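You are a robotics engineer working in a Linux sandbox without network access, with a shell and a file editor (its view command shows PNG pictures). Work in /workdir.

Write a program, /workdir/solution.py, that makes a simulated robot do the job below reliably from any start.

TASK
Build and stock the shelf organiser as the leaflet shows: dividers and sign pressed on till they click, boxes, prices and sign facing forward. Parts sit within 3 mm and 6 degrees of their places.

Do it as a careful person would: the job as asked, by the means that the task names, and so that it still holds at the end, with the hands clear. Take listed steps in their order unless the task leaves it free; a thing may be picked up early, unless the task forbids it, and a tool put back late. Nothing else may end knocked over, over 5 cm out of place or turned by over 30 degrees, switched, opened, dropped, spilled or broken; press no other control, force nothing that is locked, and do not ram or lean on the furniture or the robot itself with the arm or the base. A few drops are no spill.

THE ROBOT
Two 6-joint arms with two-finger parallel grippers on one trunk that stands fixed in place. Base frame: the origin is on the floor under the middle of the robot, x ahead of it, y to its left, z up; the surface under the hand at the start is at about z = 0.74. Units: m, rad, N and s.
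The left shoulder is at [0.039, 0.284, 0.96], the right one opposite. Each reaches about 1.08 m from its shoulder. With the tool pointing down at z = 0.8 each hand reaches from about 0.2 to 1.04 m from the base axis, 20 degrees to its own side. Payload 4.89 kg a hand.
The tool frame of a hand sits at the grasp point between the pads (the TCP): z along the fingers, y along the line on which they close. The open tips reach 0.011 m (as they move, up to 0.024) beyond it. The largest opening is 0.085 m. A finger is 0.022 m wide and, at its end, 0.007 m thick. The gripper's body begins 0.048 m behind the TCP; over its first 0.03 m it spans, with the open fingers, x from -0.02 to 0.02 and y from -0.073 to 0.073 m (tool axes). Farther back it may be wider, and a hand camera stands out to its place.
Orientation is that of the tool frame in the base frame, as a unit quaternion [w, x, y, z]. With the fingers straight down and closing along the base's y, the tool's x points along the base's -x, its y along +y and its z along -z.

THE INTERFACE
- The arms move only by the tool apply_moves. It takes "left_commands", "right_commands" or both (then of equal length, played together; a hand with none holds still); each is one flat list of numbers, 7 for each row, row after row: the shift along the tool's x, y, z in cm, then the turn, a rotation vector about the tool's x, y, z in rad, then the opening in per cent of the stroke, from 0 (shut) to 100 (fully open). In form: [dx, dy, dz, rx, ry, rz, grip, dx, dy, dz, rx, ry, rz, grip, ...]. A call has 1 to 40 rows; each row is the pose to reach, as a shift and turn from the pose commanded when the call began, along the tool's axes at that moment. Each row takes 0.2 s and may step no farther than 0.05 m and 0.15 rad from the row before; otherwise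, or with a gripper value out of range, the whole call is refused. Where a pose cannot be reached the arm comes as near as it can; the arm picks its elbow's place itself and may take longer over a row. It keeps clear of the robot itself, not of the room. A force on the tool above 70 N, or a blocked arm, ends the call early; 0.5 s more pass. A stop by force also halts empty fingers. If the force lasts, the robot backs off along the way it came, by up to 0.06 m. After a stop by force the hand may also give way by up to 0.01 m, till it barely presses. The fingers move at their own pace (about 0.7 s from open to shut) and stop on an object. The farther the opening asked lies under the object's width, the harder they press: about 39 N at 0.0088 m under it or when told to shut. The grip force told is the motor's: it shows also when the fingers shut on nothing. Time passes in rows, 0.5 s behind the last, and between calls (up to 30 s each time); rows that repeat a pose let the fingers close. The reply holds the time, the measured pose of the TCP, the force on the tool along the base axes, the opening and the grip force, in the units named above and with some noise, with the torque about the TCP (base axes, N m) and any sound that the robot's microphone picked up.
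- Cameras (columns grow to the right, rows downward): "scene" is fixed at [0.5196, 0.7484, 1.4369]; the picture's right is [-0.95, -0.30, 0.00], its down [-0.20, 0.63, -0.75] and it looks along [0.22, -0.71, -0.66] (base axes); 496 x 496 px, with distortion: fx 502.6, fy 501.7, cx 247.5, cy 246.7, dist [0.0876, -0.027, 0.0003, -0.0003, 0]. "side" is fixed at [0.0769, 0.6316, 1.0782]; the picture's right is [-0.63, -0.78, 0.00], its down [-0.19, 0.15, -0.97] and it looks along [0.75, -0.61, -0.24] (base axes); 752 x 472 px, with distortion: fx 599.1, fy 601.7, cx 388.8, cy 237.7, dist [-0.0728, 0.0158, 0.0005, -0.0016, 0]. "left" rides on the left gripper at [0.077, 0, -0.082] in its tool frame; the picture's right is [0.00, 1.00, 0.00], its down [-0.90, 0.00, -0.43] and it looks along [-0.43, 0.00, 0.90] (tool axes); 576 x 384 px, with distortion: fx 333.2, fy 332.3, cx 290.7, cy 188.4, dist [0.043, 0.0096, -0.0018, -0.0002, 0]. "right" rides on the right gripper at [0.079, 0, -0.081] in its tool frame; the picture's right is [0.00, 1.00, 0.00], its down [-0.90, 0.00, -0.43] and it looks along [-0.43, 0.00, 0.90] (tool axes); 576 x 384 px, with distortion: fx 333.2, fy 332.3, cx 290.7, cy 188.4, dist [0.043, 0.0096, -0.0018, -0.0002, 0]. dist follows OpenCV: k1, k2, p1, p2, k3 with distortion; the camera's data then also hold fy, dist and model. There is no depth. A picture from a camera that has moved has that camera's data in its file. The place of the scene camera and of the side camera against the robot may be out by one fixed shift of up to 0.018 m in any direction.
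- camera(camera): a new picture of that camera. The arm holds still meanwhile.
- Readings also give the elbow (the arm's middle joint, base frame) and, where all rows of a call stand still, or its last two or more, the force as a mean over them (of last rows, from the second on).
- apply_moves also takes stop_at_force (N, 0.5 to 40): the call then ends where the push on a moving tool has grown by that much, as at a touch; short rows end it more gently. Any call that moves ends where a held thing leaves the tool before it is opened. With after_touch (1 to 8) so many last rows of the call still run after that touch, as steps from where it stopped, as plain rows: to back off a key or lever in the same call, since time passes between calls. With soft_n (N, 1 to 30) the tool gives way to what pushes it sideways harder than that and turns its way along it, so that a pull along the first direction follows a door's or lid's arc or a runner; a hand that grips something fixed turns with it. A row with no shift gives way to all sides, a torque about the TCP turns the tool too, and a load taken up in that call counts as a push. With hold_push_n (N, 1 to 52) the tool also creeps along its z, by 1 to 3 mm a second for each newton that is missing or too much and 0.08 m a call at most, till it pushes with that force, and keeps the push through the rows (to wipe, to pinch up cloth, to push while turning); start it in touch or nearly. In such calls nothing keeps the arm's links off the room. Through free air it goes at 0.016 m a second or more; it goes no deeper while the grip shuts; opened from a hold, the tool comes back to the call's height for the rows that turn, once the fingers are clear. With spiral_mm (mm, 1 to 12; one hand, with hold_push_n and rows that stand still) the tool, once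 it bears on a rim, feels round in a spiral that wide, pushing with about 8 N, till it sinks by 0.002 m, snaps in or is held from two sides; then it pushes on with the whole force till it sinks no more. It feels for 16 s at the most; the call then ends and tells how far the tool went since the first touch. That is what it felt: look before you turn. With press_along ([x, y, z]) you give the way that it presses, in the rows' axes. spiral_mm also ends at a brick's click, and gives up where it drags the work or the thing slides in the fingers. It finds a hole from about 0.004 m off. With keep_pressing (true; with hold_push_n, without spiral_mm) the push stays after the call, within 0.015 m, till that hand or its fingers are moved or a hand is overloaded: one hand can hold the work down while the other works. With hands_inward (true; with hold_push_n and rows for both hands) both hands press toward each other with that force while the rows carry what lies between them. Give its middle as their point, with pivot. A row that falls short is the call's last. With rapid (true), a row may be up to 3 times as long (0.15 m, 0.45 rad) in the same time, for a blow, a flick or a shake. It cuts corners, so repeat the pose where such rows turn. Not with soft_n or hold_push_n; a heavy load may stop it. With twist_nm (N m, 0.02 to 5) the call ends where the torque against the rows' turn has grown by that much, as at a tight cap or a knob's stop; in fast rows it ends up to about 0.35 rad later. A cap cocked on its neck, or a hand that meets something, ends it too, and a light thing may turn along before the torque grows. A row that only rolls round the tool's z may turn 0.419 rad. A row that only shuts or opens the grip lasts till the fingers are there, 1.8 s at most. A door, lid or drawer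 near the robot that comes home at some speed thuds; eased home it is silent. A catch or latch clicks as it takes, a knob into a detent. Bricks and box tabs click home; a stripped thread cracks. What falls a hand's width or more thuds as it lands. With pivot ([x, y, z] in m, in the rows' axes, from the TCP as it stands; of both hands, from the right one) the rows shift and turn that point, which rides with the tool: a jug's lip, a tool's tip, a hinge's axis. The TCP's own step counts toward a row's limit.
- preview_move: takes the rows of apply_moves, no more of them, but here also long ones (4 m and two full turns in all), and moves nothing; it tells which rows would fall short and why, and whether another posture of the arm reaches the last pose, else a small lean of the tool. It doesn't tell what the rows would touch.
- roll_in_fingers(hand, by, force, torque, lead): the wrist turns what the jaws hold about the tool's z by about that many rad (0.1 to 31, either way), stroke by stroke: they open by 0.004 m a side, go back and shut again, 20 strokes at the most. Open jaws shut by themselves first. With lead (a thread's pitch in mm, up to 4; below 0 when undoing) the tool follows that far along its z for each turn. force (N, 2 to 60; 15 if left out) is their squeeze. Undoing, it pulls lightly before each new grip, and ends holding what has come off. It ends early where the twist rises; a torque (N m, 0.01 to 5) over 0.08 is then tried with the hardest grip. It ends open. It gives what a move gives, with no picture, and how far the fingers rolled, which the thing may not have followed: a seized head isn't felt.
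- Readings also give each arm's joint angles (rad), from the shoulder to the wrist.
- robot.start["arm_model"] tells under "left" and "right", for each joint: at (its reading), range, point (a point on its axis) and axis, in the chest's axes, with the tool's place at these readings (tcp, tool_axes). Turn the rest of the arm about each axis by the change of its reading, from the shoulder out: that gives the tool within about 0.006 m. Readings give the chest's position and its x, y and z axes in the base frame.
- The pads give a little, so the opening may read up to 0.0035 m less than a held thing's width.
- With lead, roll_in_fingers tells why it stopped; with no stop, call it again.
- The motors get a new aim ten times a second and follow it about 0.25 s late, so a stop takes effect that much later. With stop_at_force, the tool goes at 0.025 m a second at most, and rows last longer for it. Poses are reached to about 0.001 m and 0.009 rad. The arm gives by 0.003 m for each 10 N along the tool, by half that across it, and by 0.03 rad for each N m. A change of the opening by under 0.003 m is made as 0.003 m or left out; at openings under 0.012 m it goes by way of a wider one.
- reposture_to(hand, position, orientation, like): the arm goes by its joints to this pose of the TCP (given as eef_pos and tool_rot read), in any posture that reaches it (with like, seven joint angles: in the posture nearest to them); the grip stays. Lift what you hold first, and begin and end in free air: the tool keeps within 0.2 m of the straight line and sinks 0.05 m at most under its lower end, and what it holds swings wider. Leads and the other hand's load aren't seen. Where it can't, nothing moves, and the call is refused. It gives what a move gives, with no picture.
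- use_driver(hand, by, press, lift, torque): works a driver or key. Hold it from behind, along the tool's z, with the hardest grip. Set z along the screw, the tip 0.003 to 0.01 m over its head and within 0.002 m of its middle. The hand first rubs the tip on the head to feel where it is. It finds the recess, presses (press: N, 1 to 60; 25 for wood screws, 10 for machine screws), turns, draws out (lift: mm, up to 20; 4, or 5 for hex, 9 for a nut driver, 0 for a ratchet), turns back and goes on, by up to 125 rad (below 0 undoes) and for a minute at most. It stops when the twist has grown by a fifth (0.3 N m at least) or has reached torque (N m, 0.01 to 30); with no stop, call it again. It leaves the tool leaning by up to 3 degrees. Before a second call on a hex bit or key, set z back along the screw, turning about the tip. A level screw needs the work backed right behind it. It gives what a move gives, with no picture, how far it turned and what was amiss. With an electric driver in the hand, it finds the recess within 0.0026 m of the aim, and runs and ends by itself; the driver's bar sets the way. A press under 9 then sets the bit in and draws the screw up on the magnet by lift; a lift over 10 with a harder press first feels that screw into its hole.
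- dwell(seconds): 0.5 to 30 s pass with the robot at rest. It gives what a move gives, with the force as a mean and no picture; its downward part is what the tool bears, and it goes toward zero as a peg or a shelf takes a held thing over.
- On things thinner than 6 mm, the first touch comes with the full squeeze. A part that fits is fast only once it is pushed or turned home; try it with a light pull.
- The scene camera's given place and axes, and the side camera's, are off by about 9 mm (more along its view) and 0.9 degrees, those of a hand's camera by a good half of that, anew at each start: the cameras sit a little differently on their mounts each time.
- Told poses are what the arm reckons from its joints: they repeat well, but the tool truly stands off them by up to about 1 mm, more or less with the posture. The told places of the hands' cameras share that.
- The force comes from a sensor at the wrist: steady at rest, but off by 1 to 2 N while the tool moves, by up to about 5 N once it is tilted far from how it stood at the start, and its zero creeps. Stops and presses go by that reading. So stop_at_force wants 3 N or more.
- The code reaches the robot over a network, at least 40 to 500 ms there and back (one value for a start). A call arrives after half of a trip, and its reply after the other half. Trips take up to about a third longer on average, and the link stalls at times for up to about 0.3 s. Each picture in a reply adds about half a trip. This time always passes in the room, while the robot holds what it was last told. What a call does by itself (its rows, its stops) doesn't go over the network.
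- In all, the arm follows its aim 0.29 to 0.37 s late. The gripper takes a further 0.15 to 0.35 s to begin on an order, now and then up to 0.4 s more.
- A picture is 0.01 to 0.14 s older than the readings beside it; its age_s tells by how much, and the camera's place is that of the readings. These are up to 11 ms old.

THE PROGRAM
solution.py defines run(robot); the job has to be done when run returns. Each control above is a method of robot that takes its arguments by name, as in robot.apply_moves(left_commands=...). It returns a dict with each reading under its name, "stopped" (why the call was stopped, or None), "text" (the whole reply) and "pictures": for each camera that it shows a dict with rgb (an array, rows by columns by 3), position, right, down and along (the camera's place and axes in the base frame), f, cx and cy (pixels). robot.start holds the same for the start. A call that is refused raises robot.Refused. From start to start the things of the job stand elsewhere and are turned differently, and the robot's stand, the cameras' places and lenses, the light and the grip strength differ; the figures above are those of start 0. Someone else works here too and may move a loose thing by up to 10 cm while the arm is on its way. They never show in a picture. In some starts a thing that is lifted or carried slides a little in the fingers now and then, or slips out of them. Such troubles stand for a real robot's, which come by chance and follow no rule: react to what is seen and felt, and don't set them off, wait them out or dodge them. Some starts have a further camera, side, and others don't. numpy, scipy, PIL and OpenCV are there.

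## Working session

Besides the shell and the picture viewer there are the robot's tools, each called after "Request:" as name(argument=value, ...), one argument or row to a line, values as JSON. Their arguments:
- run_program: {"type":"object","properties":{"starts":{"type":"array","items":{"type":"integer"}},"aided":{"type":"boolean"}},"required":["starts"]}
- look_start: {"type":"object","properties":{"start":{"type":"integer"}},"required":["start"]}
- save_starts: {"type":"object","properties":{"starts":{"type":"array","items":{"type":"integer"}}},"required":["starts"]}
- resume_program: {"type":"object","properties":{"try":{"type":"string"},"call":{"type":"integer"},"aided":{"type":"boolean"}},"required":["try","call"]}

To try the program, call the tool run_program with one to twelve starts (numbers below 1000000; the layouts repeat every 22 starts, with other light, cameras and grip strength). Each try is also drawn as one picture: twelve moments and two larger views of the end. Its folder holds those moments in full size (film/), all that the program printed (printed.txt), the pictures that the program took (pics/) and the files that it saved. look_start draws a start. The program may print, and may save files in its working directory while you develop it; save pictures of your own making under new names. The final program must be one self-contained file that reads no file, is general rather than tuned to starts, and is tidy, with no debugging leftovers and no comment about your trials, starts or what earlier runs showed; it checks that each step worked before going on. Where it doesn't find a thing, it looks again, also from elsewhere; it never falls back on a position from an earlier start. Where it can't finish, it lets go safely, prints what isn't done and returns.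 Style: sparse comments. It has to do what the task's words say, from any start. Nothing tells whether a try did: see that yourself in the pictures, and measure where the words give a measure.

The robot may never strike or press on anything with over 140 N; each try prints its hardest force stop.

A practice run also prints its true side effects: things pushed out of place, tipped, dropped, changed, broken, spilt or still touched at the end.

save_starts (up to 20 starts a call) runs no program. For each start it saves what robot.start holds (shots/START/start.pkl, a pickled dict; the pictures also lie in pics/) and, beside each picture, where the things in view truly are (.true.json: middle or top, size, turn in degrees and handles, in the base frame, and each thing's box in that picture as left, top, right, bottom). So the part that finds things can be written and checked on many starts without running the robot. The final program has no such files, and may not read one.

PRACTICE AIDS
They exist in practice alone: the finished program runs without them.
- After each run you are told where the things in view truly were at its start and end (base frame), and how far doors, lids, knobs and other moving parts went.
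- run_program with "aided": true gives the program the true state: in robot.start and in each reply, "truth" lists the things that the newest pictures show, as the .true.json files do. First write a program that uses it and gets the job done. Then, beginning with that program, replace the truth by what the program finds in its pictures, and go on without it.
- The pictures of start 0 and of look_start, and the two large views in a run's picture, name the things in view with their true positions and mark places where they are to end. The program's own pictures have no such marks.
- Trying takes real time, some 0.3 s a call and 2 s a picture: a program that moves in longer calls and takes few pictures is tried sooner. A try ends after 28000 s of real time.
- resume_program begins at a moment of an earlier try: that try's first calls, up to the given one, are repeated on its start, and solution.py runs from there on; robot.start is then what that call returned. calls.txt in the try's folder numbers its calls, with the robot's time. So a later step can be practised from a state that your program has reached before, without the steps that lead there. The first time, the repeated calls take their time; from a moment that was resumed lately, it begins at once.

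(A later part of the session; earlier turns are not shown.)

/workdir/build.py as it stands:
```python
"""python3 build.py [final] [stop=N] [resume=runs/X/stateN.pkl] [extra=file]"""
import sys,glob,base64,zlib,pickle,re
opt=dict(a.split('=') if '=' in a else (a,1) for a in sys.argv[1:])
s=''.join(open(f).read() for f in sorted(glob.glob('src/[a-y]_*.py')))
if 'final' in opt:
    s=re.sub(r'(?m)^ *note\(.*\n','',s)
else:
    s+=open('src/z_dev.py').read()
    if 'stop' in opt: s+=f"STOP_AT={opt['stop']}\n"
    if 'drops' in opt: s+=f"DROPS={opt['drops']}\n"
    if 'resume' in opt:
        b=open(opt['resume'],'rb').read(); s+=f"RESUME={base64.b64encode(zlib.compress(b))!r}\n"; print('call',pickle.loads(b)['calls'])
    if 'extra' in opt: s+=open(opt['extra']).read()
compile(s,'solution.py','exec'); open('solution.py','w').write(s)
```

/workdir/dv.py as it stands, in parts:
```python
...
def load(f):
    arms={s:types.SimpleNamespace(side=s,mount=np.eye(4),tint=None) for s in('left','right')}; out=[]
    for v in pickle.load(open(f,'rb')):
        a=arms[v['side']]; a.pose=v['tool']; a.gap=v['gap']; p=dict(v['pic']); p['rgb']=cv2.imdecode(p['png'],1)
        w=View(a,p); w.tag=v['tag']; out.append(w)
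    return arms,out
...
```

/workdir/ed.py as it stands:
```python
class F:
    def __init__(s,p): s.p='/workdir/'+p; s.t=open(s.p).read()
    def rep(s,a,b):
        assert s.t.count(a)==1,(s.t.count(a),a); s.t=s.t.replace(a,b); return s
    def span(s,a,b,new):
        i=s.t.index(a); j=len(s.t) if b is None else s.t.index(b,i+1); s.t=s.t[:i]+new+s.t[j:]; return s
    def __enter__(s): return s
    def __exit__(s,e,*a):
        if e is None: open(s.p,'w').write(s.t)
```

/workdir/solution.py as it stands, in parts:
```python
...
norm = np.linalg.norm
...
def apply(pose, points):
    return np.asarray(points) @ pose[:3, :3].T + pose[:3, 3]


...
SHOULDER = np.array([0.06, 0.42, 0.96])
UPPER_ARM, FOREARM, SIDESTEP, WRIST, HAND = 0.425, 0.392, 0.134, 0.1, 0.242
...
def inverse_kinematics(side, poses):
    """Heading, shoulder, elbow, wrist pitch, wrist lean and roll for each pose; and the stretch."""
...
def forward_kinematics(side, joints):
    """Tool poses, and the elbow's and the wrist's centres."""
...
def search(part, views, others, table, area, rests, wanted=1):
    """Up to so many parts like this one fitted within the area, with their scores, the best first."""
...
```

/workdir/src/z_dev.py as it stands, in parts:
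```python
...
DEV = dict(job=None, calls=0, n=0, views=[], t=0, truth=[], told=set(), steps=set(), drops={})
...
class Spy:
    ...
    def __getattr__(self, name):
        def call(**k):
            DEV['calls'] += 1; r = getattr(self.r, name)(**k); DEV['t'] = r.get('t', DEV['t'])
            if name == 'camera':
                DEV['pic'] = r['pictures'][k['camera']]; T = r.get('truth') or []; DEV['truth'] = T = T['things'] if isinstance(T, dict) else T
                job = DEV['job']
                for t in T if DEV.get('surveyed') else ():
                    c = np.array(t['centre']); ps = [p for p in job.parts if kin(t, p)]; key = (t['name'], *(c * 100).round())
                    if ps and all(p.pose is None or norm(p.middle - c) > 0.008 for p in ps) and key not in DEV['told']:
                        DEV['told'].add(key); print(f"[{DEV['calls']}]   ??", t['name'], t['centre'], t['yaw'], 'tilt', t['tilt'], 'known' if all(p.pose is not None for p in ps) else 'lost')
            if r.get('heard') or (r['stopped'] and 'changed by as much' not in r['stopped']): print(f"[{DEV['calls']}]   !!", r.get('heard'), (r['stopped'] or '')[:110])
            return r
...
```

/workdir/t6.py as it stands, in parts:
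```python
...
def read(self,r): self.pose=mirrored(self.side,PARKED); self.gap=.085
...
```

```bash
cd /workdir; python3 - <<'E'
from ed import F
with F('src/z_dev.py') as f:
    f.rep("""            if name == 'camera':
                DEV['pic']""","""            if name != 'camera':
                rows = next((v for q, v in k.items() if q.endswith('_commands')), [])
                with open('replies.txt', 'a') as fh: fh.write(f"#{DEV['calls']} {[q for q in k]} n={len(rows)//7} last={rows[-7:]} {r['text']!r}\\n")
            if name == 'camera':
                DEV['pic']""")
E
python3 build.py resume=runs/016_start1/state0.pkl stop=1; cat lg.py; python3 sv.py 016_start1 '[24,25,30,31]' 2 1
```

```text
call 50
"""lg.py runglob [full]: short digest of logs"""
import sys,glob,re
for d in sorted(glob.glob(f'runs/{sys.argv[1]}')):
    L=open(d+'/log.txt').read().split('\n'); print('##',d); step=''
    E=[]
    for l in L:
        if l.startswith('==='): step=l.split()[2]; continue
        m=re.search(r'done .*?(\[.*?\])(\[.*?\]) ([\d.]+) (.*?) TRUE (\[.*?\])',l)
        if m: E.append((step,m[4],m[1],m[5],m[3]))
        t=l.split('] ',1)[-1].split()[:1]
        odd=False
        if t==['lower']: odd=float(re.findall(r'-?[\d.]+',l.rsplit('[',1)[1])[2])>4.5
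        if t==['hold']:
            v=[float(x) for x in re.findall(r'-?[\d.]+',l[l.index('[',5):])]; odd=(max(map(abs,v[:6]))>3.5 and v[6]>.6)
        if odd or t and t[0] not in('base','seen','grip','hold','down','lower','press','done','leg','difficulty','audit') and 'snap' not in l: print(f's{step}',l[:int(sys.argv[2]) if len(sys.argv)>2 else 150])
    import numpy as np
    P=lambda s:np.array(s.strip('[]').split(),float)
    if E:
        big=[f"s{s} {n} seen{a} true{b}" for s,n,a,b,c in E if np.hypot(*P(b)[:2])>1.8]
        print('   err rms true',np.sqrt(np.mean([P(e[3])**2 for e in E],0)).round(1),'seen-true',np.sqrt(np.mean([(P(e[2])-P(e[3]))**2 for e in E],0)).round(1),big[:6])
```

View /workdir/tmp/a.png

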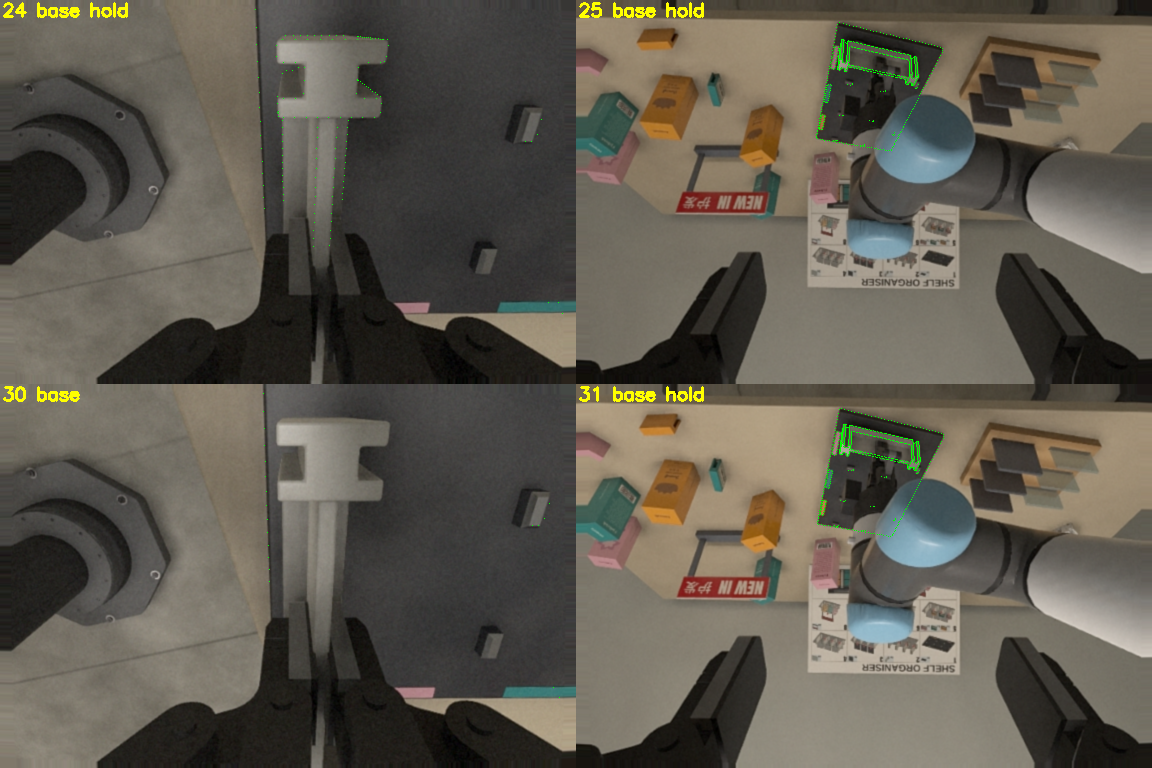

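Request:
resume_program(
  try="016_start1",
  call=50,
  aided=true,
)

```text
start 1: the program ran to its end; ended at 210 s after 46 calls; force stops 0; side effects: none; picture: runs/017_start1/film.png
truly, at the start (base frame, m): shelf organiser base middle [0.762, 0.111, 0.75], turned -14.0 degrees; clear front stop middle [0.661, 0.452, 0.776], turned -99.0 degrees; clear front stop middle [0.706, 0.445, 0.776], turned -99.0 degrees; clear front stop middle [0.75, 0.438, 0.776], turned -99.0 degrees; grey back stop middle [0.647, 0.349, 0.786], turned -99.0 degrees; grey back stop middle [0.692, 0.342, 0.786], turned -99.0 degrees; grey back stop middle [0.736, 0.335, 0.786], turned -99.0 degrees; pink rose mask box middle [0.972, 0.005, 0.8], turned 104.0 degrees; pink rose mask box middle [0.894, -0.466, 0.8], turned -106.0 degrees; pink price clip middle [0.664, -0.383, 0.758], turned 39.0 degrees; teal sea spray box middle [1.061, -0.167, 0.8], turned -52.0 degrees; teal sea spray box middle [0.786, -0.407, 0.8], turned 10.0 degrees; teal price clip middle [0.732, -0.182, 0.758], turned 170.0 degrees; orange ginger tonic box middle [0.735, -0.256, 0.8], turned -97.0 degrees; orange ginger tonic box middle [0.815, -0.108, 0.8], turned -66.0 degrees; orange price clip middle [0.624, -0.236, 0.758], turned 94.0 degrees
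truly, at the end (base frame, m): shelf organiser base middle [0.762, 0.111, 0.75], turned -14.0 degrees; clear front stop middle [0.661, 0.452, 0.776], turned -99.0 degrees; clear front stop middle [0.706, 0.445, 0.776], turned -99.0 degrees; clear front stop middle [0.75, 0.438, 0.776], turned -99.0 degrees; grey back stop middle [0.647, 0.349, 0.786], turned -99.0 degrees; grey back stop middle [0.692, 0.342, 0.786], turned -99.0 degrees; grey back stop middle [0.736, 0.335, 0.786], turned -99.0 degrees; pink rose mask box middle [0.972, 0.005, 0.8], turned 104.0 degrees; pink rose mask box middle [0.894, -0.466, 0.8], turned -106.0 degrees; pink price clip middle [0.664, -0.383, 0.758], turned 39.0 degrees; teal sea spray box middle [1.061, -0.167, 0.8], turned -52.0 degrees; teal sea spray box middle [0.786, -0.407, 0.8], turned 10.0 degrees; teal price clip middle [0.732, -0.182, 0.758], turned 170.0 degrees; orange ginger tonic box middle [0.735, -0.256, 0.8], turned -97.0 degrees; orange ginger tonic box middle [0.815, -0.108, 0.8], turned -66.0 degrees; orange price clip middle [0.624, -0.236, 0.758], turned 94.0 degrees
SystemError: stop

cpu 6 calls 96 views 7 t 209.5
```

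```bash
cd /workdir; cat runs/017_start1/log.txt | head -24 | cut -c1-160; python3 - <<'E'
import re
for l in open('runs/017_start1/replies.txt').read().split('\n')[7:19]:
    l=re.sub(r"(left|right)_(ft_torque|finger_gap|grasp_force|elbow|joint angles|tool_rot): [^\\]*\\n","",l)
    l=re.sub(r"chest [^\\]*(\\n|')","",l)
    print(l[:700]);print()
E
```

```text
=== step 0 call 50
[50 0s] leg divider [0.869 0.303 0.764] [('l', 'y4', [-0.0, -0.0, 1.0], [0.64, 0.12], 0.0)]
[54 127s] seen v0 [ 0.2  0.  -0. ][-0.   0.  -0.1] 0.81 
[57 132s] grip 0.004 0.004
[63 147s] base v1 [-1.7 -0.8 -0.1] 0.61 0.56 
[63 147s] base v2 [ 3.2 -0.2  0. ] 0.92 0.82 
[63 147s] hold v1 v2 [-0.6  0.1  1.9][0.1 0.1 0.2] 0.90 
[68 153s] lower None [-0.7  0.5 12.5]
[73 160s] base v3 [-0.3 -0.1 -0.3] 0.60 0.59 
[73 160s] base v4 [ 3.1 -0.1 -0. ] 0.92 0.88 
[73 160s] hold v4 [ 0.2 -0.3 -0.5][-0.   0.1 -0.1] 0.91 
[78 165s] lower None [ 0.4  0.8 18.4]
[79 178s] spiral None [0.3 0.4 8.8]
[84 185s] base v5 [-0.  -0.2 -0.1] 0.62 0.55 
[84 185s] base v6 [ 3.1 -0.1 -0.1] 0.93 1.07 
[84 185s] hold v5 [-0.5  0.2  1. ][0.  0.  0.1] 0.79 
[89 192s] lower None [ 0.5 -0.3  4.3]
[90]   !! snap 
[90 193s] press 25 snap
Traceback (most recent call last):
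  File "solution.py", line 2143, in run
    try: _run(Spy(robot))
         ~~~~^^^^^^^^^^^^
  File "solution.py", line 2014, in run
#59 ['left_commands'] n=18 last=[15.30377, -25.03893, -1.5, 0.0, 0.0, 1.43974, 0.0] "t: 137.4\nleft_eef_pos: [0.6357, 0.1248, 0.8118]\nleft_ft_force: [-0.7, 0.1, -0.5]\nleft_mean force: [-0.52, 0.16, -0.77]\nright_eef_pos: [0.5499, -0.5997, 1.0999]\nright_ft_force: [0.4, -0.6, -0.3]\nright_mean force: [0.32, -0.52, -0.42]\nleft joints allow a turn about the tool's z of: [1.396, -4.538]\nchest axes: [[1.0, 0.0, 0.0], [0.0, 1.0, 0.0], [0.0, 0.0, 1.0]]"

#61 ['right_commands'] n=38 last=[16.75372, 72.47941, 14.58315, -0.0, -0.60215, 0.0, 100.0] "t: 145.9\nleft_eef_pos: [0.6356, 0.1249, 0.8118]\nleft_ft_force: [-0.3, 0.1, -1.5]\nright_eef_pos: [0.3932, 0.1163, 1.2136]\nright_ft_force: [0.3, -1.3, 0.6]\nright hand out of reach, approached as far as the arm can: row 27 (row 27: the arm would meet the other arm; short by 0.014 m and 0.017 rad)\nright joints allow a turn about the tool's z of: [0.0, -1.571]\nchest axes: [[1.0, 0.0, -0.0001], [0.0, 1.0, 0.0], [0.0001, 0.0, 1.0]]"

#63 ['left_commands'] n=1 last=[0.0, 0.0, 0.0, 0.0, 0.0, 0.0, 0.0] "t: 146.9\nleft_eef_pos: [0.6356, 0.1249, 0.8118]\nleft_ft_force: [-0.1, -0.1, -1.1]\nleft_mean force: [-0.18, 0.01, -1.16]\nright_eef_pos: [0.3935, 0.1162, 1.2138]\nright_ft_force: [0.4, -1.3, 0.5]\nright_mean force: [0.33, -1.33, 0.5]\nleft joints allow a turn about the tool's z of: [1.396, -4.538]\nchest axes: [[1.0, 0.0, 0.0], [0.0, 1.0, 0.0], [0.0, 0.0, 1.0]]"

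#64 ['left_commands'] n=2 last=[-0.05467, -0.15432, -0.18082, -0.00117, -0.00121, -0.00142, 0.0] "t: 148.1\nleft_eef_pos: [0.634, 0.1253, 0.8132]\nleft_ft_force: [-0.1, 0.3, -1.5]\nright_eef_pos: [0.3936, 0.1162, 1.2137]\nright_ft_force: [0.6, -1.5, 0.6]\nleft joints allow a turn about the tool's z of: [1.396, -4.538]\nchest axes: [[1.0, 0.0, 0.0], [0.0, 1.0, 0.0], [0.0, 0.0, 1.0]]"

#65 ['left_commands'] n=2 last=[-0.06362, -0.01063, -0.01023, 0.00164, -0.00155, 5e-05, 0.0] "t: 149.2\nleft_eef_pos: [0.6338, 0.1242, 0.8132]\nleft_ft_force: [0.0, 0.3, -0.9]\nright_eef_pos: [0.3935, 0.1162, 1.2137]\nright_ft_force: [0.3, -1.4, 0.3]\nleft joints allow a turn about the tool's z of: [1.396, -4.538]\nchest axes: [[1.0, 0.0, 0.0], [0.0, 1.0, 0.0], [0.0, 0.0, 1.0]]"

#66 ['left_commands'] n=2 last=[0.04799, -0.01715, -0.01037, 0.00164, -0.00155, 5e-05, 0.0] "t: 150.2\nleft_eef_pos: [0.6338, 0.1242, 0.8132]\nleft_ft_force: [0.1, 0.1, -1.4]\nright_eef_pos: [0.3935, 0.1162, 1.2137]\nright_ft_force: [0.6, -1.2, 0.5]\nleft joints allow a turn about the tool's z of: [1.396, -4.538]\nchest axes: [[1.0, 0.0, 0.0], [0.0, 1.0, 0.0], [0.0, 0.0, 1.0]]"

#67 ['left_commands'] n=2 last=[0.04799, -0.01715, -0.01037, 0.00164, -0.00155, 5e-05, 0.0] "t: 151.3\nleft_eef_pos: [0.6333, 0.1251, 0.8139]\nleft_ft_force: [-0.3, -0.1, -1.1]\nright_eef_pos: [0.3936, 0.1161, 1.2137]\nright_ft_force: [0.3, -1.1, 0.5]\nleft joints allow a turn about the tool's z of: [1.396, -4.538]\nchest axes: [[1.0, 0.0, 0.0], [0.0, 1.0, 0.0], [0.0, 0.0, 1.0]]"

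#68 ['left_commands', 'stop_at_force'] n=7 last=[0.01268, 0.00807, 2.15977, 0.0, 0.0, 0.0, 0.0] "t: 152.6\nleft_eef_pos: [0.633, 0.1252, 0.8078]\nleft_ft_force: [0.0, 0.6, -1.0]\nleft hand out of reach, approached as far as the arm can: row 3 (row 3: the arm would meet the other arm; short by 0.005 m and 0.0 rad)\nright_eef_pos: [0.3935, 0.1162, 1.2137]\nright_ft_force: [0.3, -1.2, 0.4]\nleft joints allow a turn about the tool's z of: [1.396, -4.538]\nchest axes: [[1.0, 0.0, 0.0], [0.0, 1.0, 0.0], [0.0, 0.0, 1.0]]"

#69 ['left_commands'] n=2 last=[-0.00414, -0.00186, -0.55016, 0.0, 0.0, 0.0, 0.0] "t: 153.7\nleft_eef_pos: [0.6334, 0.1255, 0.8137]\nleft_ft_force: [-0.1, 0.2, -1.6]\nright_eef_pos: [0.3936, 0.1162, 1.2137]\nright_ft_force: [0.5, -1.2, 0.6]\nleft joints allow a turn about the tool's z of: [1.396, -4.538]\nchest axes: [[1.0, 0.0, 0.0], [0.0, 1.0, 0.0], [0.0, 0.0, 1.0]]"

#71 ['right_commands'] n=28 last=[15.91015, 7.69463, 21.51966, -0.16557, -0.12235, 0.99012, 100.0] "t: 158.7\nleft_eef_pos: [0.6335, 0.1258, 0.8134]\nleft_ft_force: [-0.4, 0.5, -1.1]\nright_eef_pos: [0.3567, 0.0762, 1.2447]\nright_ft_force: [-0.2, -1.3, 0.7]\nright hand out of reach, approached as far as the arm can: row 13 (row 13: the arm would meet the other arm; short by 0.034 m and 0.087 rad)\nright joints allow a turn about the tool's z of: [0.0, -0.349]\nchest axes: [[1.0, 0.0, 0.0], [0.0, 1.0, 0.0], [0.0, 0.0, 1.0]]"

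#73 ['left_commands'] n=1 last=[0.0, 0.0, 0.0, 0.0, 0.0, 0.0, 0.0] "t: 159.7\nleft_eef_pos: [0.6334, 0.1257, 0.8134]\nleft_ft_force: [-0.6, 0.5, -1.3]\nleft_mean force: [-0.46, 0.46, -1.22]\nright_eef_pos: [0.3566, 0.0759, 1.2451]\nright_ft_force: [0.2, -1.5, 0.4]\nright_mean force: [-0.15, -1.35, 0.61]\nleft joints allow a turn about the tool's z of: [1.396, -4.538]\nchest axes: [[1.0, 0.0, 0.0], [0.0, 1.0, 0.0], [0.0, 0.0, 1.0]]"

#74 ['left_commands'] n=2 last=[-0.04674, 0.11235, 0.05439, -0.00402, 0.00533, 0.0015, 0.0] "t: 160.8\nleft_eef_pos: [0.6344, 0.1253, 0.8131]\nleft_ft_force: [-0.5, 0.5, -1.0]\nright_eef_pos: [0.3566, 0.0759, 1.2451]\nright_ft_force: [-0.2, -1.2, 0.5]\nleft joints allow a turn about the tool's z of: [1.396, -4.538]\nchest axes: [[1.0, 0.0, 0.0], [0.0, 1.0, 0.0], [0.0, 0.0, 1.0]]"
```

```bash
cd /workdir; python3 build.py; cat > t14.py <<'E'
import glob,re,pickle,numpy as np,sys
from solution import *
def pts(side,tool):
    j=inverse_kinematics(side,tool)[0]
    poses,c=forward_kinematics(side,j); e,w,b,f=c
    sh=SHOULDER*(1,1 if side=='left' else -1,1); lat=(b-w)/SIDESTEP*0.138
    P=[(sh+lat+(e-sh)*k,0.06,'upper') for k in np.linspace(0,1,12)]+[(e+lat*k,0.062,'elbow') for k in np.linspace(0,1,5)]
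    P+=[(e+(w-e)*k,0.05-0.01*k,'fore') for k in np.linspace(0,1,12)]+[(w+(b-w)*k,0.042,'w1') for k in np.linspace(0,1.1,5)]
    P+=[(b+(f-b)*k,0.042,'w2') for k in np.linspace(-0.3,1,5)]+[(f+poses[:3,2]*k,0.042,'w3') for k in np.linspace(-0.02,0.15,6)]
    P+=[(apply(tool,p),0.025,'hand') for p in [(0,.055,-.06),(0,-.055,-.06),(0,.04,0),(0,-.04,0),(0.085,0,-.105),(0.05,0,-.105)]]
    return P
def dist(a,b):
    A,B=pts('left',a),pts('right',b)
    d=norm(np.array([p[0] for p in A])[:,None]-np.array([p[0] for p in B]),axis=2)-np.array([p[1] for p in A])[:,None]-np.array([p[1] for p in B])
    i,j=np.unravel_index(d.argmin(),d.shape); return d.min(),A[i][2],B[j][2]
if __name__=='__main__':
  R=[]
  for d in sorted(glob.glob('runs/01[3-6]_*')):
    try: V=pickle.load(open(d+'/views.pkl','rb'))
    except Exception: continue
    last=[]
    for l in open(d+'/log.txt'):
        m=re.search(r'\] base v(\d+)',l)
        if m: last=(last+[int(m[1])])[-2:]
        if '] lower' in l and len(last)==2 and V[last[0]]['side']!=V[last[1]]['side']:
            T={V[k]['side']:V[k]['tool'] for k in last}; miss=float(re.findall(r'-?[\d.]+',l.rsplit('[',1)[1])[2])
            R.append((*dist(T['left'],T['right']),V[last[0]]['side'],miss,d[5:],l.split()[0]))
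  R.sort(); print(len(R))
  for r in R[:62]: print(f'{r[0]*1000:.0f}',*r[1:])
  print(np.percentile([r[0] for r in R],[10,25,50,75]))
E
python3 t14.py
```

```text
269
-1 upper w3 left 27.9 015_start18 [532
5 w1 hand right 44.9 013_start15 [358
11 elbow w3 left 15.2 016_start1 [146
11 elbow w3 left 16.2 016_start1 [156
12 elbow w2 left 6.8 016_start20 [170
12 elbow w3 left 16.5 016_start1 [167
12 elbow w2 left 8.8 016_start20 [180
12 elbow w3 left 54.1 016_start21 [411
12 elbow w3 left 51.9 016_start21 [401
13 elbow w3 left 26.7 016_start3 [550
13 elbow w3 left 36.0 016_start3 [536
13 elbow w3 left 57.8 016_start21 [422
15 elbow w2 left 1.3 016_start1 [280
15 elbow w3 left 14.1 016_start1 [232
15 w2 elbow right 0.1 016_start19 [515
15 w2 elbow right 58.0 016_start19 [474
15 w2 elbow right 53.0 016_start19 [464
16 elbow w3 left 16.0 016_start1 [253
16 elbow w3 left 17.3 016_start1 [242
16 w2 elbow right 58.3 016_start19 [485
16 elbow w3 left 38.2 016_start3 [565
17 elbow w3 left 14.1 016_start1 [68
18 elbow w3 left 18.2 016_start1 [99
20 elbow w2 left 1.4 016_start1 [350
22 elbow w3 left 1.5 016_start20 [148
23 elbow w2 left 0.5 016_start19 [638
24 elbow w2 left 57.6 016_start19 [589
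24 elbow w2 left 59.9 016_start19 [610
24 elbow w2 left 59.6 016_start19 [599
24 hand hand left -0.7 016_start3 [908
25 elbow w2 left 56.4 016_start19 [560
25 elbow w2 left 52.6 016_start19 [539
25 elbow w2 left 53.8 016_start19 [549
33 elbow w3 left 1.0 013_start15 [465
33 hand hand left -3.2 016_start21 [482
35 hand hand left -3.1 015_start18 [465
36 hand hand left -3.0 014_start18 [418
39 hand hand right -0.1 013_start17 [558
39 hand hand right -0.3 016_start21 [572
39 hand hand left 1.4 016_start20 [237
39 elbow hand left 10.4 016_start1 [109
39 hand hand left 0.3 013_start17 [479
39 hand hand left -0.3 013_start17 [534
39 hand hand right -0.9 016_start20 [492
39 hand hand left 0.5 013_start17 [457
40 hand hand left 0.1 016_start1 [664
41 hand hand left 0.4 013_start17 [413
41 hand hand left 0.2 013_start17 [391
41 hand hand left -0.0 016_start21 [878
41 hand hand left 46.8 013_start17 [511
41 hand hand left -0.2 013_start17 [435
42 hand hand right 0.6 016_start20 [650
42 hand hand left -0.0 016_start19 [684
42 elbow w3 left 5.1 013_start17 [345
43 hand hand left 1.3 016_start21 [283
43 hand hand left 1.0 013_start12 [164
44 hand hand left 0.9 013_start12 [200
44 hand hand left 0.5 016_start0 [544
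44 hand hand left 1.3 013_start12 [80
45 hand hand right -0.1 016_start3 [695
45 hand hand left 6.6 013_start12 [117
45 hand hand left 2.1 013_start12 [127
[0.0237 0.0464 0.0567 0.0716]
```

```bash
cd /workdir; p(){ echo "## $1"; grep -v '??' runs/016_start$1/log.txt | grep -B$3 -A$4 -m$5 "$2" | cut -c1-150; }; p 19 'back stop is not in its place' 9 0 2; p 20 'front stop is not in its place' 9 0 1;  p 21 'back stop is not in its place' 9 0 1; p 21 'missed the divider' 4 3 1; p 1 'struck the teal' 3 5 1; p 3 'teal box is not in its' 10 0 1
```

```text
## 19
[382 799s] base v83 [-0.7  0.3 -0.8] 0.94 0.06 
[382 799s] base v84 [1.  1.2 1.2] 0.88 0.06 
[382 799s] hold v83 v84 [-0.6  0.   0.5][0.  0.2 0.1] 0.75 
[387 808s] lower None [-0.5 -0.2  0.3]
[391 811s] base v85 [-0.1 -0.1 -0.1] 0.90 0.06 
[391 811s] base v86 [1.2 1.4 1.3] 0.89 0.07 
[391 811s] done v85 v86 [ 0.6 -0.3  2.9][-0.   0.   0.1] 0.78 back stop TRUE [ 0.5  0.  -0.5] yaw 0.0 tilt 0
[396 826s] base v87 [ 1.3 -0.8  0.4] 0.91 0.05 
[396 826s] done v85 v86 v87 [ 0.7 -0.1  2.9][ 0.   0.  -0.1] 0.72 back stop TRUE [ 0.5  0.  -0.5] yaw 0.0 tilt 0
the back stop is not in its place; trying again
--
[409 851s] base v89 [ 0.1  0.3 -0. ] 0.93 0.06 
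[409 851s] base v90 [1.1 0.8 1.2] 0.88 0.06 
[409 851s] hold v89 v90 [-0.1  0.1  1.8][0.1 0.2 0. ] 0.78 
[414 860s] lower None [-0.1  0.1  0.6]
[418 864s] base v91 [ 0.2 -0.1  0.4] 0.90 0.06 
[418 864s] base v92 [0.9 0.8 0.8] 0.89 0.06 
[418 864s] done v91 v92 [-0.1  0.1  3.1][-0.   0.   0.2] 0.76 back stop TRUE [-0.5 -0.  -0.5] yaw 0.0 tilt 0
[423 878s] base v93 [ 1.1 -0.6 -0.1] 0.93 0.05 
[423 878s] done v91 v92 v93 [-0.   0.2  3. ][0. 0. 0.] 0.72 back stop TRUE [-0.5 -0.  -0.5] yaw 0.0 tilt 0
the back stop is not in its place; trying again
## 20
[387 779s] base v85 [ 0.1  0.1 -0.4] 0.91 0.07 
[387 779s] base v86 [0.4 2.5 0.3] 0.90 0.10 
[387 779s] hold v85 v86 [-0.3 -0.6 -0.1][ 0.1 -0.2 -0. ] 0.71 
[392 788s] lower None [ 0.3 -0.3  0.3]
[396 791s] base v87 [ 0.1 -0.1 -0. ] 0.85 0.06 
[396 791s] base v88 [0.3 2.7 0.4] 0.90 0.11 
[396 791s] done v87 v88 [-0.4 -0.1 -3.5][ 0.   0.  -0.4] 0.71 front stop TRUE [ 0.2 -0.4 -0. ] yaw 0.0 tilt 0
[400 804s] base v89 [-0.   0.1  0.2] 0.94 0.07 
[400 804s] done v87 v88 v89 [-0.7 -0.8 -3.8][-0.  -0.   0.1] 0.70 front stop TRUE [ 0.2 -0.4 -0. ] yaw 0.0 tilt 0
the front stop is not in its place; trying again
## 21
[345 864s] base v77 [ 0.7  1.2 -0.1] 0.90 0.06 
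[345 864s] base v78 [-0.4 -0.8  0.1] 0.86 0.12 
[345 864s] hold v77 v78 [-0.9  0.3 -2.2][ 0.  -0.5 -0. ] 0.84 
[350 875s] lower None [-0.4 -0.2  0.1]
[354 878s] base v79 [-0.   0.2  0.2] 0.91 0.06 
[354 878s] base v80 [-0.4 -1.  -0.2] 0.90 0.12 
[354 878s] done v79 v80 [0.4 0.2 3.5][ 0.  -0.  -1.1] 0.87 back stop TRUE [ 0.6 -0.1 -0.5] yaw 0.0 tilt 0
[359 898s] base v81 [ 0.3 -0.5 -0.3] 0.93 0.07 
[359 898s] done v79 v80 v81 [0.5 0.4 3.4][-0. -0. -1.] 0.73 back stop TRUE [ 0.6 -0.1 -0.5] yaw 0.0 tilt 0
the back stop is not in its place; trying again
## 21
=== step 0 call 98
[98 264s] leg divider [0.873 0.292 0.75 ] [('l', 'x14', [-0.0, 1.0, -0.0], [0.9, 0.31], 0.0)]
[102 278s] seen v32 [-0.4 -0.  -0. ][-0.  0.  0.] 0.84 
[105 286s] grip 0.0 0.0142
the fingers missed the divider; trying again
[116 313s] found v33 v34 v35 divider [0.868 0.201 0.75 ] [-0.  1.  0.] 0.89
[116 313s] leg divider [0.868 0.201 0.75 ] [('l', 'x14', [-0.0, 0.9, 0.5], [0.65, 0.13], 0.0)]
[120 332s] seen v36 [ 0.4 -0.   0. ][ 0.   0.1 -0. ] 0.96 
## 1
=== step 11 call 524
[524 1015s] leg teal price clip [ 0.732 -0.182  0.758] [('r', 'x52', [-0.0, -0.0, 1.0], [0.73, -0.15], 0.0)]
[528 1027s] seen v114 [ 0.2  0.5 -0. ][ 0. -0. -0.] 0.95 
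the fingers struck the teal price clip; trying again
[543 1068s] audit v115 v116 v117 [-0.3 -1.7 -0. ][-0.   0.  -0.8] 0.71 sign 
[543 1068s] audit v115 v116 v117 [-2.2  0.3 -0. ][-0.   0.  -0.6] 0.71 teal box 
[543 1068s] audit v115 v116 v117 [-0.1 -1.7 -0. ][-0.   0.   0.7] 0.86 orange box 
[543 1068s] audit v115 v116 v117 [ 0.7  2.  -0. ][-0. -0.  0.] 0.87 orange price clip 
[543 1068s] found v115 v116 v117 teal price clip [ 0.731 -0.182  0.758] [-0.  0.  1.] 0.92
## 3
[680 1384s] grip 0.0431 0.044
[686 1397s] base v147 [0.1 0.3 0. ] 0.80 0.20 
[686 1397s] base v148 [ 0.9 -0.7  0.3] 0.87 0.11 
[686 1397s] hold v147 v148 [ 0.3 -0.3 -0.8][-0.2 -0.1  0.1] 0.77 
[695 1411s] lower None [-0.9  0.1 -0.1]
[699 1414s] base v149 [-0.3 -0.2 -0.1] 0.84 0.11 
[699 1414s] base v150 [ 1.2 -0.4  0.5] 0.87 0.11 
[699 1414s] done v149 v150 [-0.5 -2.  -0.5][ 0.  -0.   0.7] 0.95 teal box TRUE [-0. -1.  0.] yaw 0.0 tilt 0
[702 1425s] base v151 [ 0.4 -1.2 -0.3] 0.82 0.08 
[702 1425s] done v149 v150 v151 [-0.2 -2.  -0.3][ 0.  -0.   0.3] 0.89 teal box TRUE [-0. -1.  0.] yaw 0.0 tilt 0
the teal box is not in its place; trying again
```

```bash
cd /workdir; cat st.py; python3 - <<'E'
import glob,re,numpy as np
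P=lambda s:np.array(s.strip('[]').split(),float)
D={}
for d in sorted(glob.glob('runs/01[3-6]_*')):
    for l in open(d+'/log.txt'):
        m=re.search(r'done ((?:v\d+ )+)(\[.*?\])(\[.*?\]) ([\d.]+) (.*?) TRUE (\[.*?\])',l)
        if m and abs(P(m[6])).max()<4: D.setdefault((m[5].split()[-1] if 'stop' not in m[5] else m[5],min(len(m[1].split()),4)),[]).append(np.r_[P(m[2]),P(m[6])])
for k,v in sorted(D.items()):
    v=np.array(v); e=v[:,:3]-v[:,3:]
    print(k,len(v),'true mean',v[:,3:].mean(0).round(2),'sd',v[:,3:].std(0).round(2),'seen-true mean',e.mean(0).round(2),'sd',e.std(0).round(2),'max',abs(e).max(0).round(1))
E
python3 build.py resume=runs/016_start1/state11.pkl stop=12
```

```text
"""st.py glob: stats of logs"""
import sys,glob,re,numpy as np,collections
P=lambda s:np.array(s.strip('[]').split(),float)
D=collections.defaultdict(list); one=collections.Counter(); tot=collections.Counter(); low=collections.defaultdict(list)
for d in sorted(glob.glob(f'runs/{sys.argv[1]}')):
    step=-1; kind=''
    for l in open(d+'/log.txt'):
        if l.startswith('==='): step=int(l.split()[2]); kind='div' if step<4 else 'back' if step<7 else 'front' if step<10 else 'clip' if step<13 else 'box' if step<19 else 'sign'; continue
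        m=re.search(r'done .*?(\[.*?\])(\[.*?\]) ([\d.]+) (.*?) TRUE (\[.*?\])',l)
        if m: D[m[4].split()[-1] if 'stop' not in m[4] else m[4]].append(np.r_[P(m[1]),P(m[5])])
        if '] hold' in l: last=len(re.findall(r' v\d+',l))
        if '] lower' in l: tot[kind]+=1; one[kind]+=last==1; low[kind].append(P(l[l.rindex('['):].strip()))
for k,v in D.items():
    v=np.array(v); e=v[:,:3]-v[:,3:]; print(k,len(v),'true mean',v[:,3:].mean(0).round(2),'sd',v[:,3:].std(0).round(2),'seen-true mean',e.mean(0).round(2),'sd',e.std(0).round(2))
for k in tot: print(k,'lowers',tot[k],'one view',one[k],'missed',sum(x[2]>4.5 for x in low[k]),'sd',np.std(low[k],0)[:2].round(2))
('back stop', 2) 36 true mean [ 0.01 -0.   -0.5 ] sd [0.49 0.44 0.  ] seen-true mean [0.02 0.06 0.83] sd [0.41 0.3  1.19] max [0.8 0.7 4. ]
('back stop', 3) 5 true mean [ 0.2  0.2 -0.5] sd [0.43 0.4  0.  ] seen-true mean [0.12 0.08 2.24] sd [0.22 0.31 1.68] max [0.5 0.5 3.9]
('box', 1) 1 true mean [-1.1 -0.3  0. ] sd [0. 0. 0.] seen-true mean [ 0.5 -0.9 -0.8] sd [0. 0. 0.] max [0.5 0.9 0.8]
('box', 2) 73 true mean [-0.23  0.02  0.  ] sd [0.82 0.87 0.  ] seen-true mean [-0.01 -0.2  -0.5 ] sd [0.48 0.57 0.26] max [1.1 1.6 1.2]
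('box', 3) 4 true mean [ 0.4  -0.82  0.  ] sd [1.03 1.31 0.  ] seen-true mean [-0.18 -0.1  -0.57] sd [0.2  0.82 0.27] max [0.5 1.  1. ]
('box', 4) 77 true mean [-0.27  0.15  0.  ] sd [0.79 0.81 0.  ] seen-true mean [-0.01 -0.33 -0.51] sd [0.46 0.63 0.22] max [1.3 1.3 1.1]
('clip', 2) 33 true mean [-0.   -0.15  0.  ] sd [0.69 0.51 0.  ] seen-true mean [-0.03  0.09 -0.43] sd [0.43 0.36 0.17] max [0.8 0.8 0.8]
('clip', 4) 31 true mean [-0.01 -0.09  0.  ] sd [0.71 0.47 0.  ] seen-true mean [-0.04  0.02 -0.6 ] sd [0.53 0.42 0.33] max [1.2 1.  1.3]
('front stop', 1) 1 true mean [0.5 0.  0. ] sd [0. 0. 0.] seen-true mean [ 0.1  0.4 -0.1] sd [0. 0. 0.] max [0.1 0.4 0.1]
('front stop', 2) 34 true mean [0.06 0.01 0.  ] sd [0.48 0.41 0.  ] seen-true mean [-0.12 -0.03 -0.13] sd [0.6  0.43 1.11] max [1.7 1.1 3.7]
('front stop', 3) 3 true mean [ 0.07 -0.33  0.  ] sd [0.12 0.05 0.  ] seen-true mean [-0.53 -0.17 -1.23] sd [0.26 0.17 1.82] max [0.9 0.4 3.8]
call 524
```

Request:
resume_program(
  try="016_start1",
  call=524,
  aided=true,
)

```text
start 1: the program ran to its end; ended at 2391 s after 579 calls; force stops 0; side effects: none; picture: runs/018_start1/film.png
truly, at the start (base frame, m): shelf organiser base middle [0.762, 0.111, 0.75], turned -14.0 degrees; clear front stop middle [0.661, 0.452, 0.776], turned -99.0 degrees; clear front stop middle [0.706, 0.445, 0.776], turned -99.0 degrees; clear front stop middle [0.75, 0.438, 0.776], turned -99.0 degrees; grey back stop middle [0.647, 0.349, 0.786], turned -99.0 degrees; grey back stop middle [0.692, 0.342, 0.786], turned -99.0 degrees; grey back stop middle [0.736, 0.335, 0.786], turned -99.0 degrees; pink rose mask box middle [0.972, 0.005, 0.8], turned 104.0 degrees; pink rose mask box middle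 [0.894, -0.466, 0.8], turned -106.0 degrees; pink price clip middle [0.664, -0.383, 0.758], turned 39.0 degrees; teal sea spray box middle [1.061, -0.167, 0.8], turned -52.0 degrees; teal sea spray box middle [0.786, -0.407, 0.8], turned 10.0 degrees; teal price clip middle [0.732, -0.182, 0.758], turned 170.0 degrees; orange ginger tonic box middle [0.735, -0.256, 0.8], turned -97.0 degrees; orange ginger tonic box middle [0.815, -0.108, 0.8], turned -66.0 degrees; orange price clip middle [0.624, -0.236, 0.758], turned 94.0 degrees
truly, at the end (base frame, m): shelf organiser base middle [0.762, 0.111, 0.75], turned -14.0 degrees; clear front stop middle [0.661, 0.452, 0.776], turned -99.0 degrees; clear front stop middle [0.706, 0.445, 0.776], turned -99.0 degrees; clear front stop middle [0.75, 0.438, 0.776], turned -99.0 degrees; grey back stop middle [0.647, 0.349, 0.786], turned -99.0 degrees; grey back stop middle [0.692, 0.342, 0.786], turned -99.0 degrees; grey back stop middle [0.736, 0.335, 0.786], turned -99.0 degrees; pink rose mask box middle [0.972, 0.005, 0.8], turned 104.0 degrees; pink rose mask box middle [0.894, -0.466, 0.8], turned -106.0 degrees; pink price clip middle [0.664, -0.383, 0.758], turned 39.0 degrees; teal sea spray box middle [1.061, -0.167, 0.8], turned -52.0 degrees; teal sea spray box middle [0.786, -0.407, 0.8], turned 10.0 degrees; teal price clip middle [0.741, 0.042, 0.77], turned -12.0 degrees; orange ginger tonic box middle [0.735, -0.257, 0.8], turned -97.0 degrees; orange ginger tonic box middle [0.747, -0.164, 0.762], turned -72.0 degrees; orange price clip middle [0.624, -0.236, 0.758], turned 94.0 degrees
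Stopped: there is no more headway.
Not in place: teal price clip, orange price clip, pink box, teal box, orange box, pink box, teal box, orange box, sign
cpu 44 calls 1103 views 144 t 2391.4
```

```bash
cd /workdir; grep -v '??' runs/018_start1/log.txt | cut -c1-150 | head -70; grep -n 'force on the tool' runs/018_start1/replies.txt | head -3 | cut -c1-700
```

```text
=== step 11 call 524
[524 0s] leg teal price clip [ 0.732 -0.182  0.758] [('r', 'x52', [-0.0, -0.0, 1.0], [0.73, -0.15], 0.0)]
[528 1016s] seen v0 [0. 0. 0.][0. 0. 0.] 0.00 
the teal price clip is not where it was; trying again
[538 1049s] audit v1 v2 v3 [-0.3 -1.4 -0. ][-0.   0.  -0.7] 0.73 sign 
[538 1049s] audit v1 v2 v3 [-1.8  0.  -0. ][-0.   0.  -0.5] 0.73 teal box 
[538 1049s] audit v1 v2 v3 [ 0.2 -1.4 -0. ][ 0.  -0.   0.8] 0.89 orange box 
[538 1049s] audit v1 v2 v3 [-0.3  1.1 -0. ][-0.   0.   0.3] 0.02 orange box 
[538 1049s] audit v1 v2 v3 [ 0.6  1.6 -0. ][ 0. -0.  0.] 0.89 orange price clip 
[538 1049s] found v1 v2 v3 teal price clip [ 0.688 -0.255  0.758] [-0.  0.  1.] 0.87
[548 1082s] found v4 v5 v6 orange box [ 0.747 -0.163  0.762] [ 0.  1. -0.] 0.90
[548 1082s] leg teal price clip [ 0.688 -0.255  0.758] [('r', 'x52', [-0.0, -0.7, 0.7], [0.65, -0.07], 0.0)]
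[551 1094s] seen v7 [ 0.4  2.3 -0. ][0.  0.  0.4] 0.94 
[554 1100s] grip 0.0521 0.052
[557 1105s] hold v8 [0.6 0.  0.2][ 0.  -0.4 -0.1] 0.92 
[559 1109s] down force [2.  1.  0.2]
[562 1112s] seen v9 [0.4 3.1 0. ][ 0.   0.  -0.6] 0.91 
[562 1112s] leg teal price clip [ 0.653 -0.074  0.758] [('l', 'y14', [-0.0, -0.0, 1.0], [0.75, 0.04], 0.0)]
[566 1125s] seen v10 [-0.2 -3.3 -0. ][0. 0. 0.] 0.90 
[569 1130s] grip 0.0139 0.014
[575 1140s] base v11 [ 6.4 -2.2  0. ] 0.38 0.15 
[575 1140s] base v12 [-0.2  1.3  0.9] 0.33 0.26 
the base is not where it was; trying again
[578 1148s] hold v13 [-2.5  0.2 -0. ][-0.1  0.2  0. ] 0.88 
[580 1152s] down force [-3.8 -0.4 -2. ]
[583 1155s] seen v14 [-2.6 -4.2 -0. ][ 0.   0.  -0.3] 0.89 
[593 1180s] audit v15 v17 [-1.5  0.9 -0. ][-0.  -0.  -0.2] 0.73 rack 
[593 1180s] found v15 v16 v17 base [0.761 0.112 0.747] [-0.  0.  1.] 0.77
[605 1214s] audit v15 v17 v19 [-1.3  0.8 -0. ][-0.  -0.  -0.3] 0.74 rack 
[605 1214s] found v15 v16 v17 v18 v19 v20 base [0.762 0.112 0.747] [-0.  0.  1.] 0.77
[605 1214s] leg teal price clip [ 0.645 -0.075  0.758] [('r', 'y14', [-0.0, -0.0, 1.0], [0.74, 0.04], 0.0)]
[609 1224s] seen v21 [ 0.2  1.  -0. ][0.  0.  0.1] 0.95 
[612 1230s] grip 0.0139 0.014
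[618 1240s] base v22 [ 7.3 -2.3  0.4] 0.20 0.18 
[618 1240s] base v23 [-0.7 -2.3  0.7] 0.29 0.15 
the base is not where it was; trying again
[621 1248s] hold v24 [ 0.4 -0.1  1.3][-0.1 -0.3 -0. ] 0.91 
[623 1251s] down force [ 0.2  0.  -0.8]
[626 1254s] seen v25 [-0.2  0.7 -0. ][-0.   0.  -0.1] 0.94 
[637 1284s] audit v26 v28 [-1.4  1.1 -0. ][ 0.  -0.  -0.1] 0.67 rack 
[637 1284s] found v26 v27 v28 base [0.762 0.112 0.747] [-0.  0.  1.] 0.84
[637 1284s] leg teal price clip [ 0.646 -0.074  0.758] [('l', 'y14', [-0.3, -0.0, 1.0], [0.74, 0.04], 0.0)]
[640 1291s] seen v29 [-0.8 -0.9 -0. ][ 0.  -0.   0.1] 0.86 
[643 1296s] grip 0.0139 0.014
[649 1306s] base v30 [ 7.  -1.9  0.9] 0.33 0.14 
[649 1306s] base v31 [1.4 0.4 1.3] 0.41 0.23 
the base is not where it was; trying again
[652 1315s] hold v32 [-2.9 -0.1  5.4][-0.  -0.5  0. ] 0.91 
[654 1318s] down force [-2.7  0.2 -1.5]
[657 1321s] seen v33 [-2.8 -2.2 -0. ][ 0.  -0.   0.1] 0.91 
[667 1346s] audit v34 v36 [-1.5  0.6  0. ][-0.  -0.  -0.2] 0.72 rack 
[667 1346s] found v34 v35 v36 base [0.762 0.111 0.747] [-0.  0.  1.] 0.78
[667 1346s] leg teal price clip [ 0.642 -0.073  0.758] [('r', 'y14', [-0.3, -0.0, 1.0], [0.74, 0.04], 0.0)]
[671 1357s] seen v37 [ 0.4  0.7 -0. ][ 0.   0.  -0.1] 0.95 
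[674 1363s] grip 0.0139 0.014
[680 1372s] base v38 [ 7.3 -1.3  0.3] 0.23 0.19 
[680 1372s] base v39 [-0.1 -1.1  0.7] 0.36 0.15 
the base is not where it was; trying again
[683 1380s] hold v40 [-0.9  0.5  0.7][-0.3  0.2  0.1] 0.92 
[685 1383s] down force [-1.5  0.5 -0.3]
[688 1386s] seen v41 [-1.7 -1.5 -0. ][0.  0.  0.2] 0.94 
[699 1417s] audit v42 v44 [-1.5  1.  -0. ][-0.  -0.  -0.2] 0.71 rack 
[699 1417s] found v42 v43 v44 base [0.761 0.112 0.747] [-0.  0.  1.] 0.68
[711 1452s] audit v42 v44 v46 [-1.4  0.8 -0. ][-0.  -0.  -0.3] 0.73 rack 
[711 1452s] found v42 v43 v44 v45 v46 v47 base [0.762 0.112 0.747] [-0.  0.  1.] 0.72
[711 1452s] leg teal price clip [ 0.641 -0.072  0.758] [('l', 'y14', [0.3, -0.0, 1.0], [0.74, 0.04], 0.0)]
[716 1468s] seen v48 [-0.7 -0.7 -0. ][-0.   0.   0.1] 0.93 
[719 1473s] grip 0.0139 0.014
[726 1489s] base v49 [ 1.  -1.4  0.1] 0.29 0.18 
[726 1489s] base v50 [ 1.1 -0.2  0.8] 0.26 0.19 
26:#559 ['right_commands', 'stop_at_force'] n=9 last=[1.61514, -0.0031, 1.63747, 0.0, 0.0, -0.0, 0.0] "t: 1108.7\nleft_eef_pos: [0.5504, 0.6001, 1.0989]\nleft_tool_rot: [-0.002, 0.003, 1.0, 0.001]\nleft_ft_force: [0.2, 1.7, -1.0]\nleft_ft_torque: [-0.22, 0.04, 0.0]\nleft_finger_gap: 0.0851\nleft_grasp_force: 0.1\nleft_joint angles: [-0.611, 0.037, 0.0, 1.644, 1.681, 1.573, -0.614]\nleft_elbow: [0.0771, 0.4229, 1.385]\nright_eef_pos: [0.6365, -0.083, 0.7704]\nright_tool_rot: [0.369, -0.238, 0.893, 0.099]\nright_ft_force: [1.5, -0.7, 1.7]\nright_ft_torque: [-0.01, 0.28, 0.17]\nright_finger_gap: 0.0521\nright_grasp_force: 41.3\nright_joint angles: [0.258, 0.813, 0.0, 2.077, 3.658, 1.386, -0.187
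42:#580 ['left_commands', 'stop_at_force'] n=9 last=[0.00908, 0.00453, 2.29998, -0.0, 0.0, 0.0, 0.0] "t: 1151.7\nleft_eef_pos: [0.6447, -0.0735, 0.7763]\nleft_tool_rot: [-0.001, 0.506, 0.862, -0.002]\nleft_ft_force: [0.3, 1.3, 0.4]\nleft_ft_torque: [-0.14, 0.08, -0.02]\nleft_finger_gap: 0.0139\nleft_grasp_force: 41.8\nleft_joint angles: [0.524, 0.873, 0.0, 1.276, 2.145, 1.566, -0.538]\nleft_elbow: [0.3378, 0.251, 1.233]\nright_eef_pos: [0.5498, -0.6002, 1.0997]\nright_tool_rot: [-0.002, 0.002, 1.0, 0.001]\nright_ft_force: [1.8, -0.1, -0.1]\nright_ft_torque: [0.02, 0.26, -0.01]\nright_finger_gap: 0.068\nright_grasp_force: 0.0\nright_joint angles: [-0.613, 0.037, 0.0, 1.642, 1.676, 1.573, -0.6
74:#623 ['right_commands', 'stop_at_force'] n=9 last=[-0.01367, 0.00553, 2.29995, -0.0, 0.0, 0.0, 0.0] "t: 1250.9\nleft_eef_pos: [0.5486, 0.6006, 1.0991]\nleft_tool_rot: [0.001, 0.001, 1.0, 0.0]\nleft_ft_force: [0.9, 1.3, -0.5]\nleft_ft_torque: [-0.15, 0.12, -0.02]\nleft_finger_gap: 0.0851\nleft_grasp_force: 0.1\nleft_joint angles: [-0.614, 0.031, 0.0, 1.651, 1.684, 1.569, -0.618]\nleft_elbow: [0.0749, 0.422, 1.3851]\nright_eef_pos: [0.6465, -0.0751, 0.7788]\nright_tool_rot: [-0.004, 0.506, 0.862, 0.001]\nright_ft_force: [2.4, -0.2, 0.6]\nright_ft_torque: [0.05, 0.33, 0.0]\nright_finger_gap: 0.0139\nright_grasp_force: 42.0\nright_joint angles: [0.33, 0.707, 0.0, 1.595, 2.299, 1.562, 1.393]\n
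```

```bash
cd /workdir; python3 - <<'E'
import glob,pickle,numpy as np
for d in sorted(glob.glob('runs/016_*')):
    V=pickle.load(open(d+'/views.pkl','rb'))
    e=np.array([np.linalg.norm((v['tool']-v['state']['arms'][v['side']][3])[:3,3])*1000 for v in V])
    print(d,np.percentile(e,[50,90,99]).round(1),[(k,V[k]['side'][0],round(x,1)) for k,x in enumerate(e.tolist()) if x>3][:14])
E
```

```text
runs/016_start0 [0.9 3.9 6. ] [(35, 'l', 4.2), (37, 'l', 5.1), (39, 'l', 3.9), (41, 'l', 3.7), (42, 'l', 3.1), (78, 'r', 3.1), (83, 'l', 3.5), (84, 'r', 4.0), (87, 'r', 4.1), (89, 'r', 4.1), (92, 'r', 4.4), (94, 'r', 4.4), (97, 'r', 4.7), (99, 'r', 4.7)]
runs/016_start1 [0.6 2.4 5.6] [(64, 'l', 3.4), (110, 'r', 3.2), (126, 'r', 3.3), (130, 'r', 3.2), (168, 'l', 3.2), (170, 'l', 3.2), (176, 'l', 5.2), (178, 'l', 5.2), (181, 'l', 5.7), (183, 'l', 5.7), (184, 'l', 5.7), (188, 'l', 4.1), (189, 'l', 3.8)]
runs/016_start19 [0.6 1.9 4.8] [(48, 'l', 4.4), (65, 'l', 3.1), (73, 'r', 3.5), (77, 'l', 3.2), (165, 'l', 3.5), (209, 'l', 4.9), (211, 'l', 5.3), (213, 'l', 5.7), (215, 'l', 3.9)]
runs/016_start20 [0.7 3.3 4.4] [(66, 'r', 3.3), (69, 'r', 3.7), (71, 'r', 3.6), (73, 'r', 3.6), (76, 'r', 3.7), (78, 'r', 3.7), (81, 'r', 3.7), (83, 'r', 3.7), (86, 'r', 3.4), (88, 'r', 3.4), (92, 'r', 3.3), (94, 'r', 3.3), (98, 'r', 3.2), (100, 'r', 3.2)]
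runs/016_start21 [0.8 2.9 5.2] [(32, 'l', 3.6), (35, 'l', 3.3), (36, 'l', 3.1), (53, 'r', 3.0), (64, 'l', 3.9), (65, 'r', 3.9), (68, 'r', 5.0), (70, 'r', 5.0), (73, 'r', 5.1), (75, 'r', 5.1), (76, 'r', 6.0), (77, 'r', 5.9), (109, 'r', 3.0), (110, 'r', 3.5)]
runs/016_start3 [0.6 2.3 4.1] [(28, 'r', 3.2), (41, 'l', 4.9), (56, 'l', 3.2), (62, 'r', 4.1), (64, 'r', 4.1), (67, 'r', 3.2), (69, 'r', 3.2), (75, 'r', 3.7), (102, 'r', 3.4), (104, 'r', 3.4), (107, 'r', 3.2), (109, 'r', 3.2), (110, 'r', 3.2), (111, 'r', 3.4)]
```

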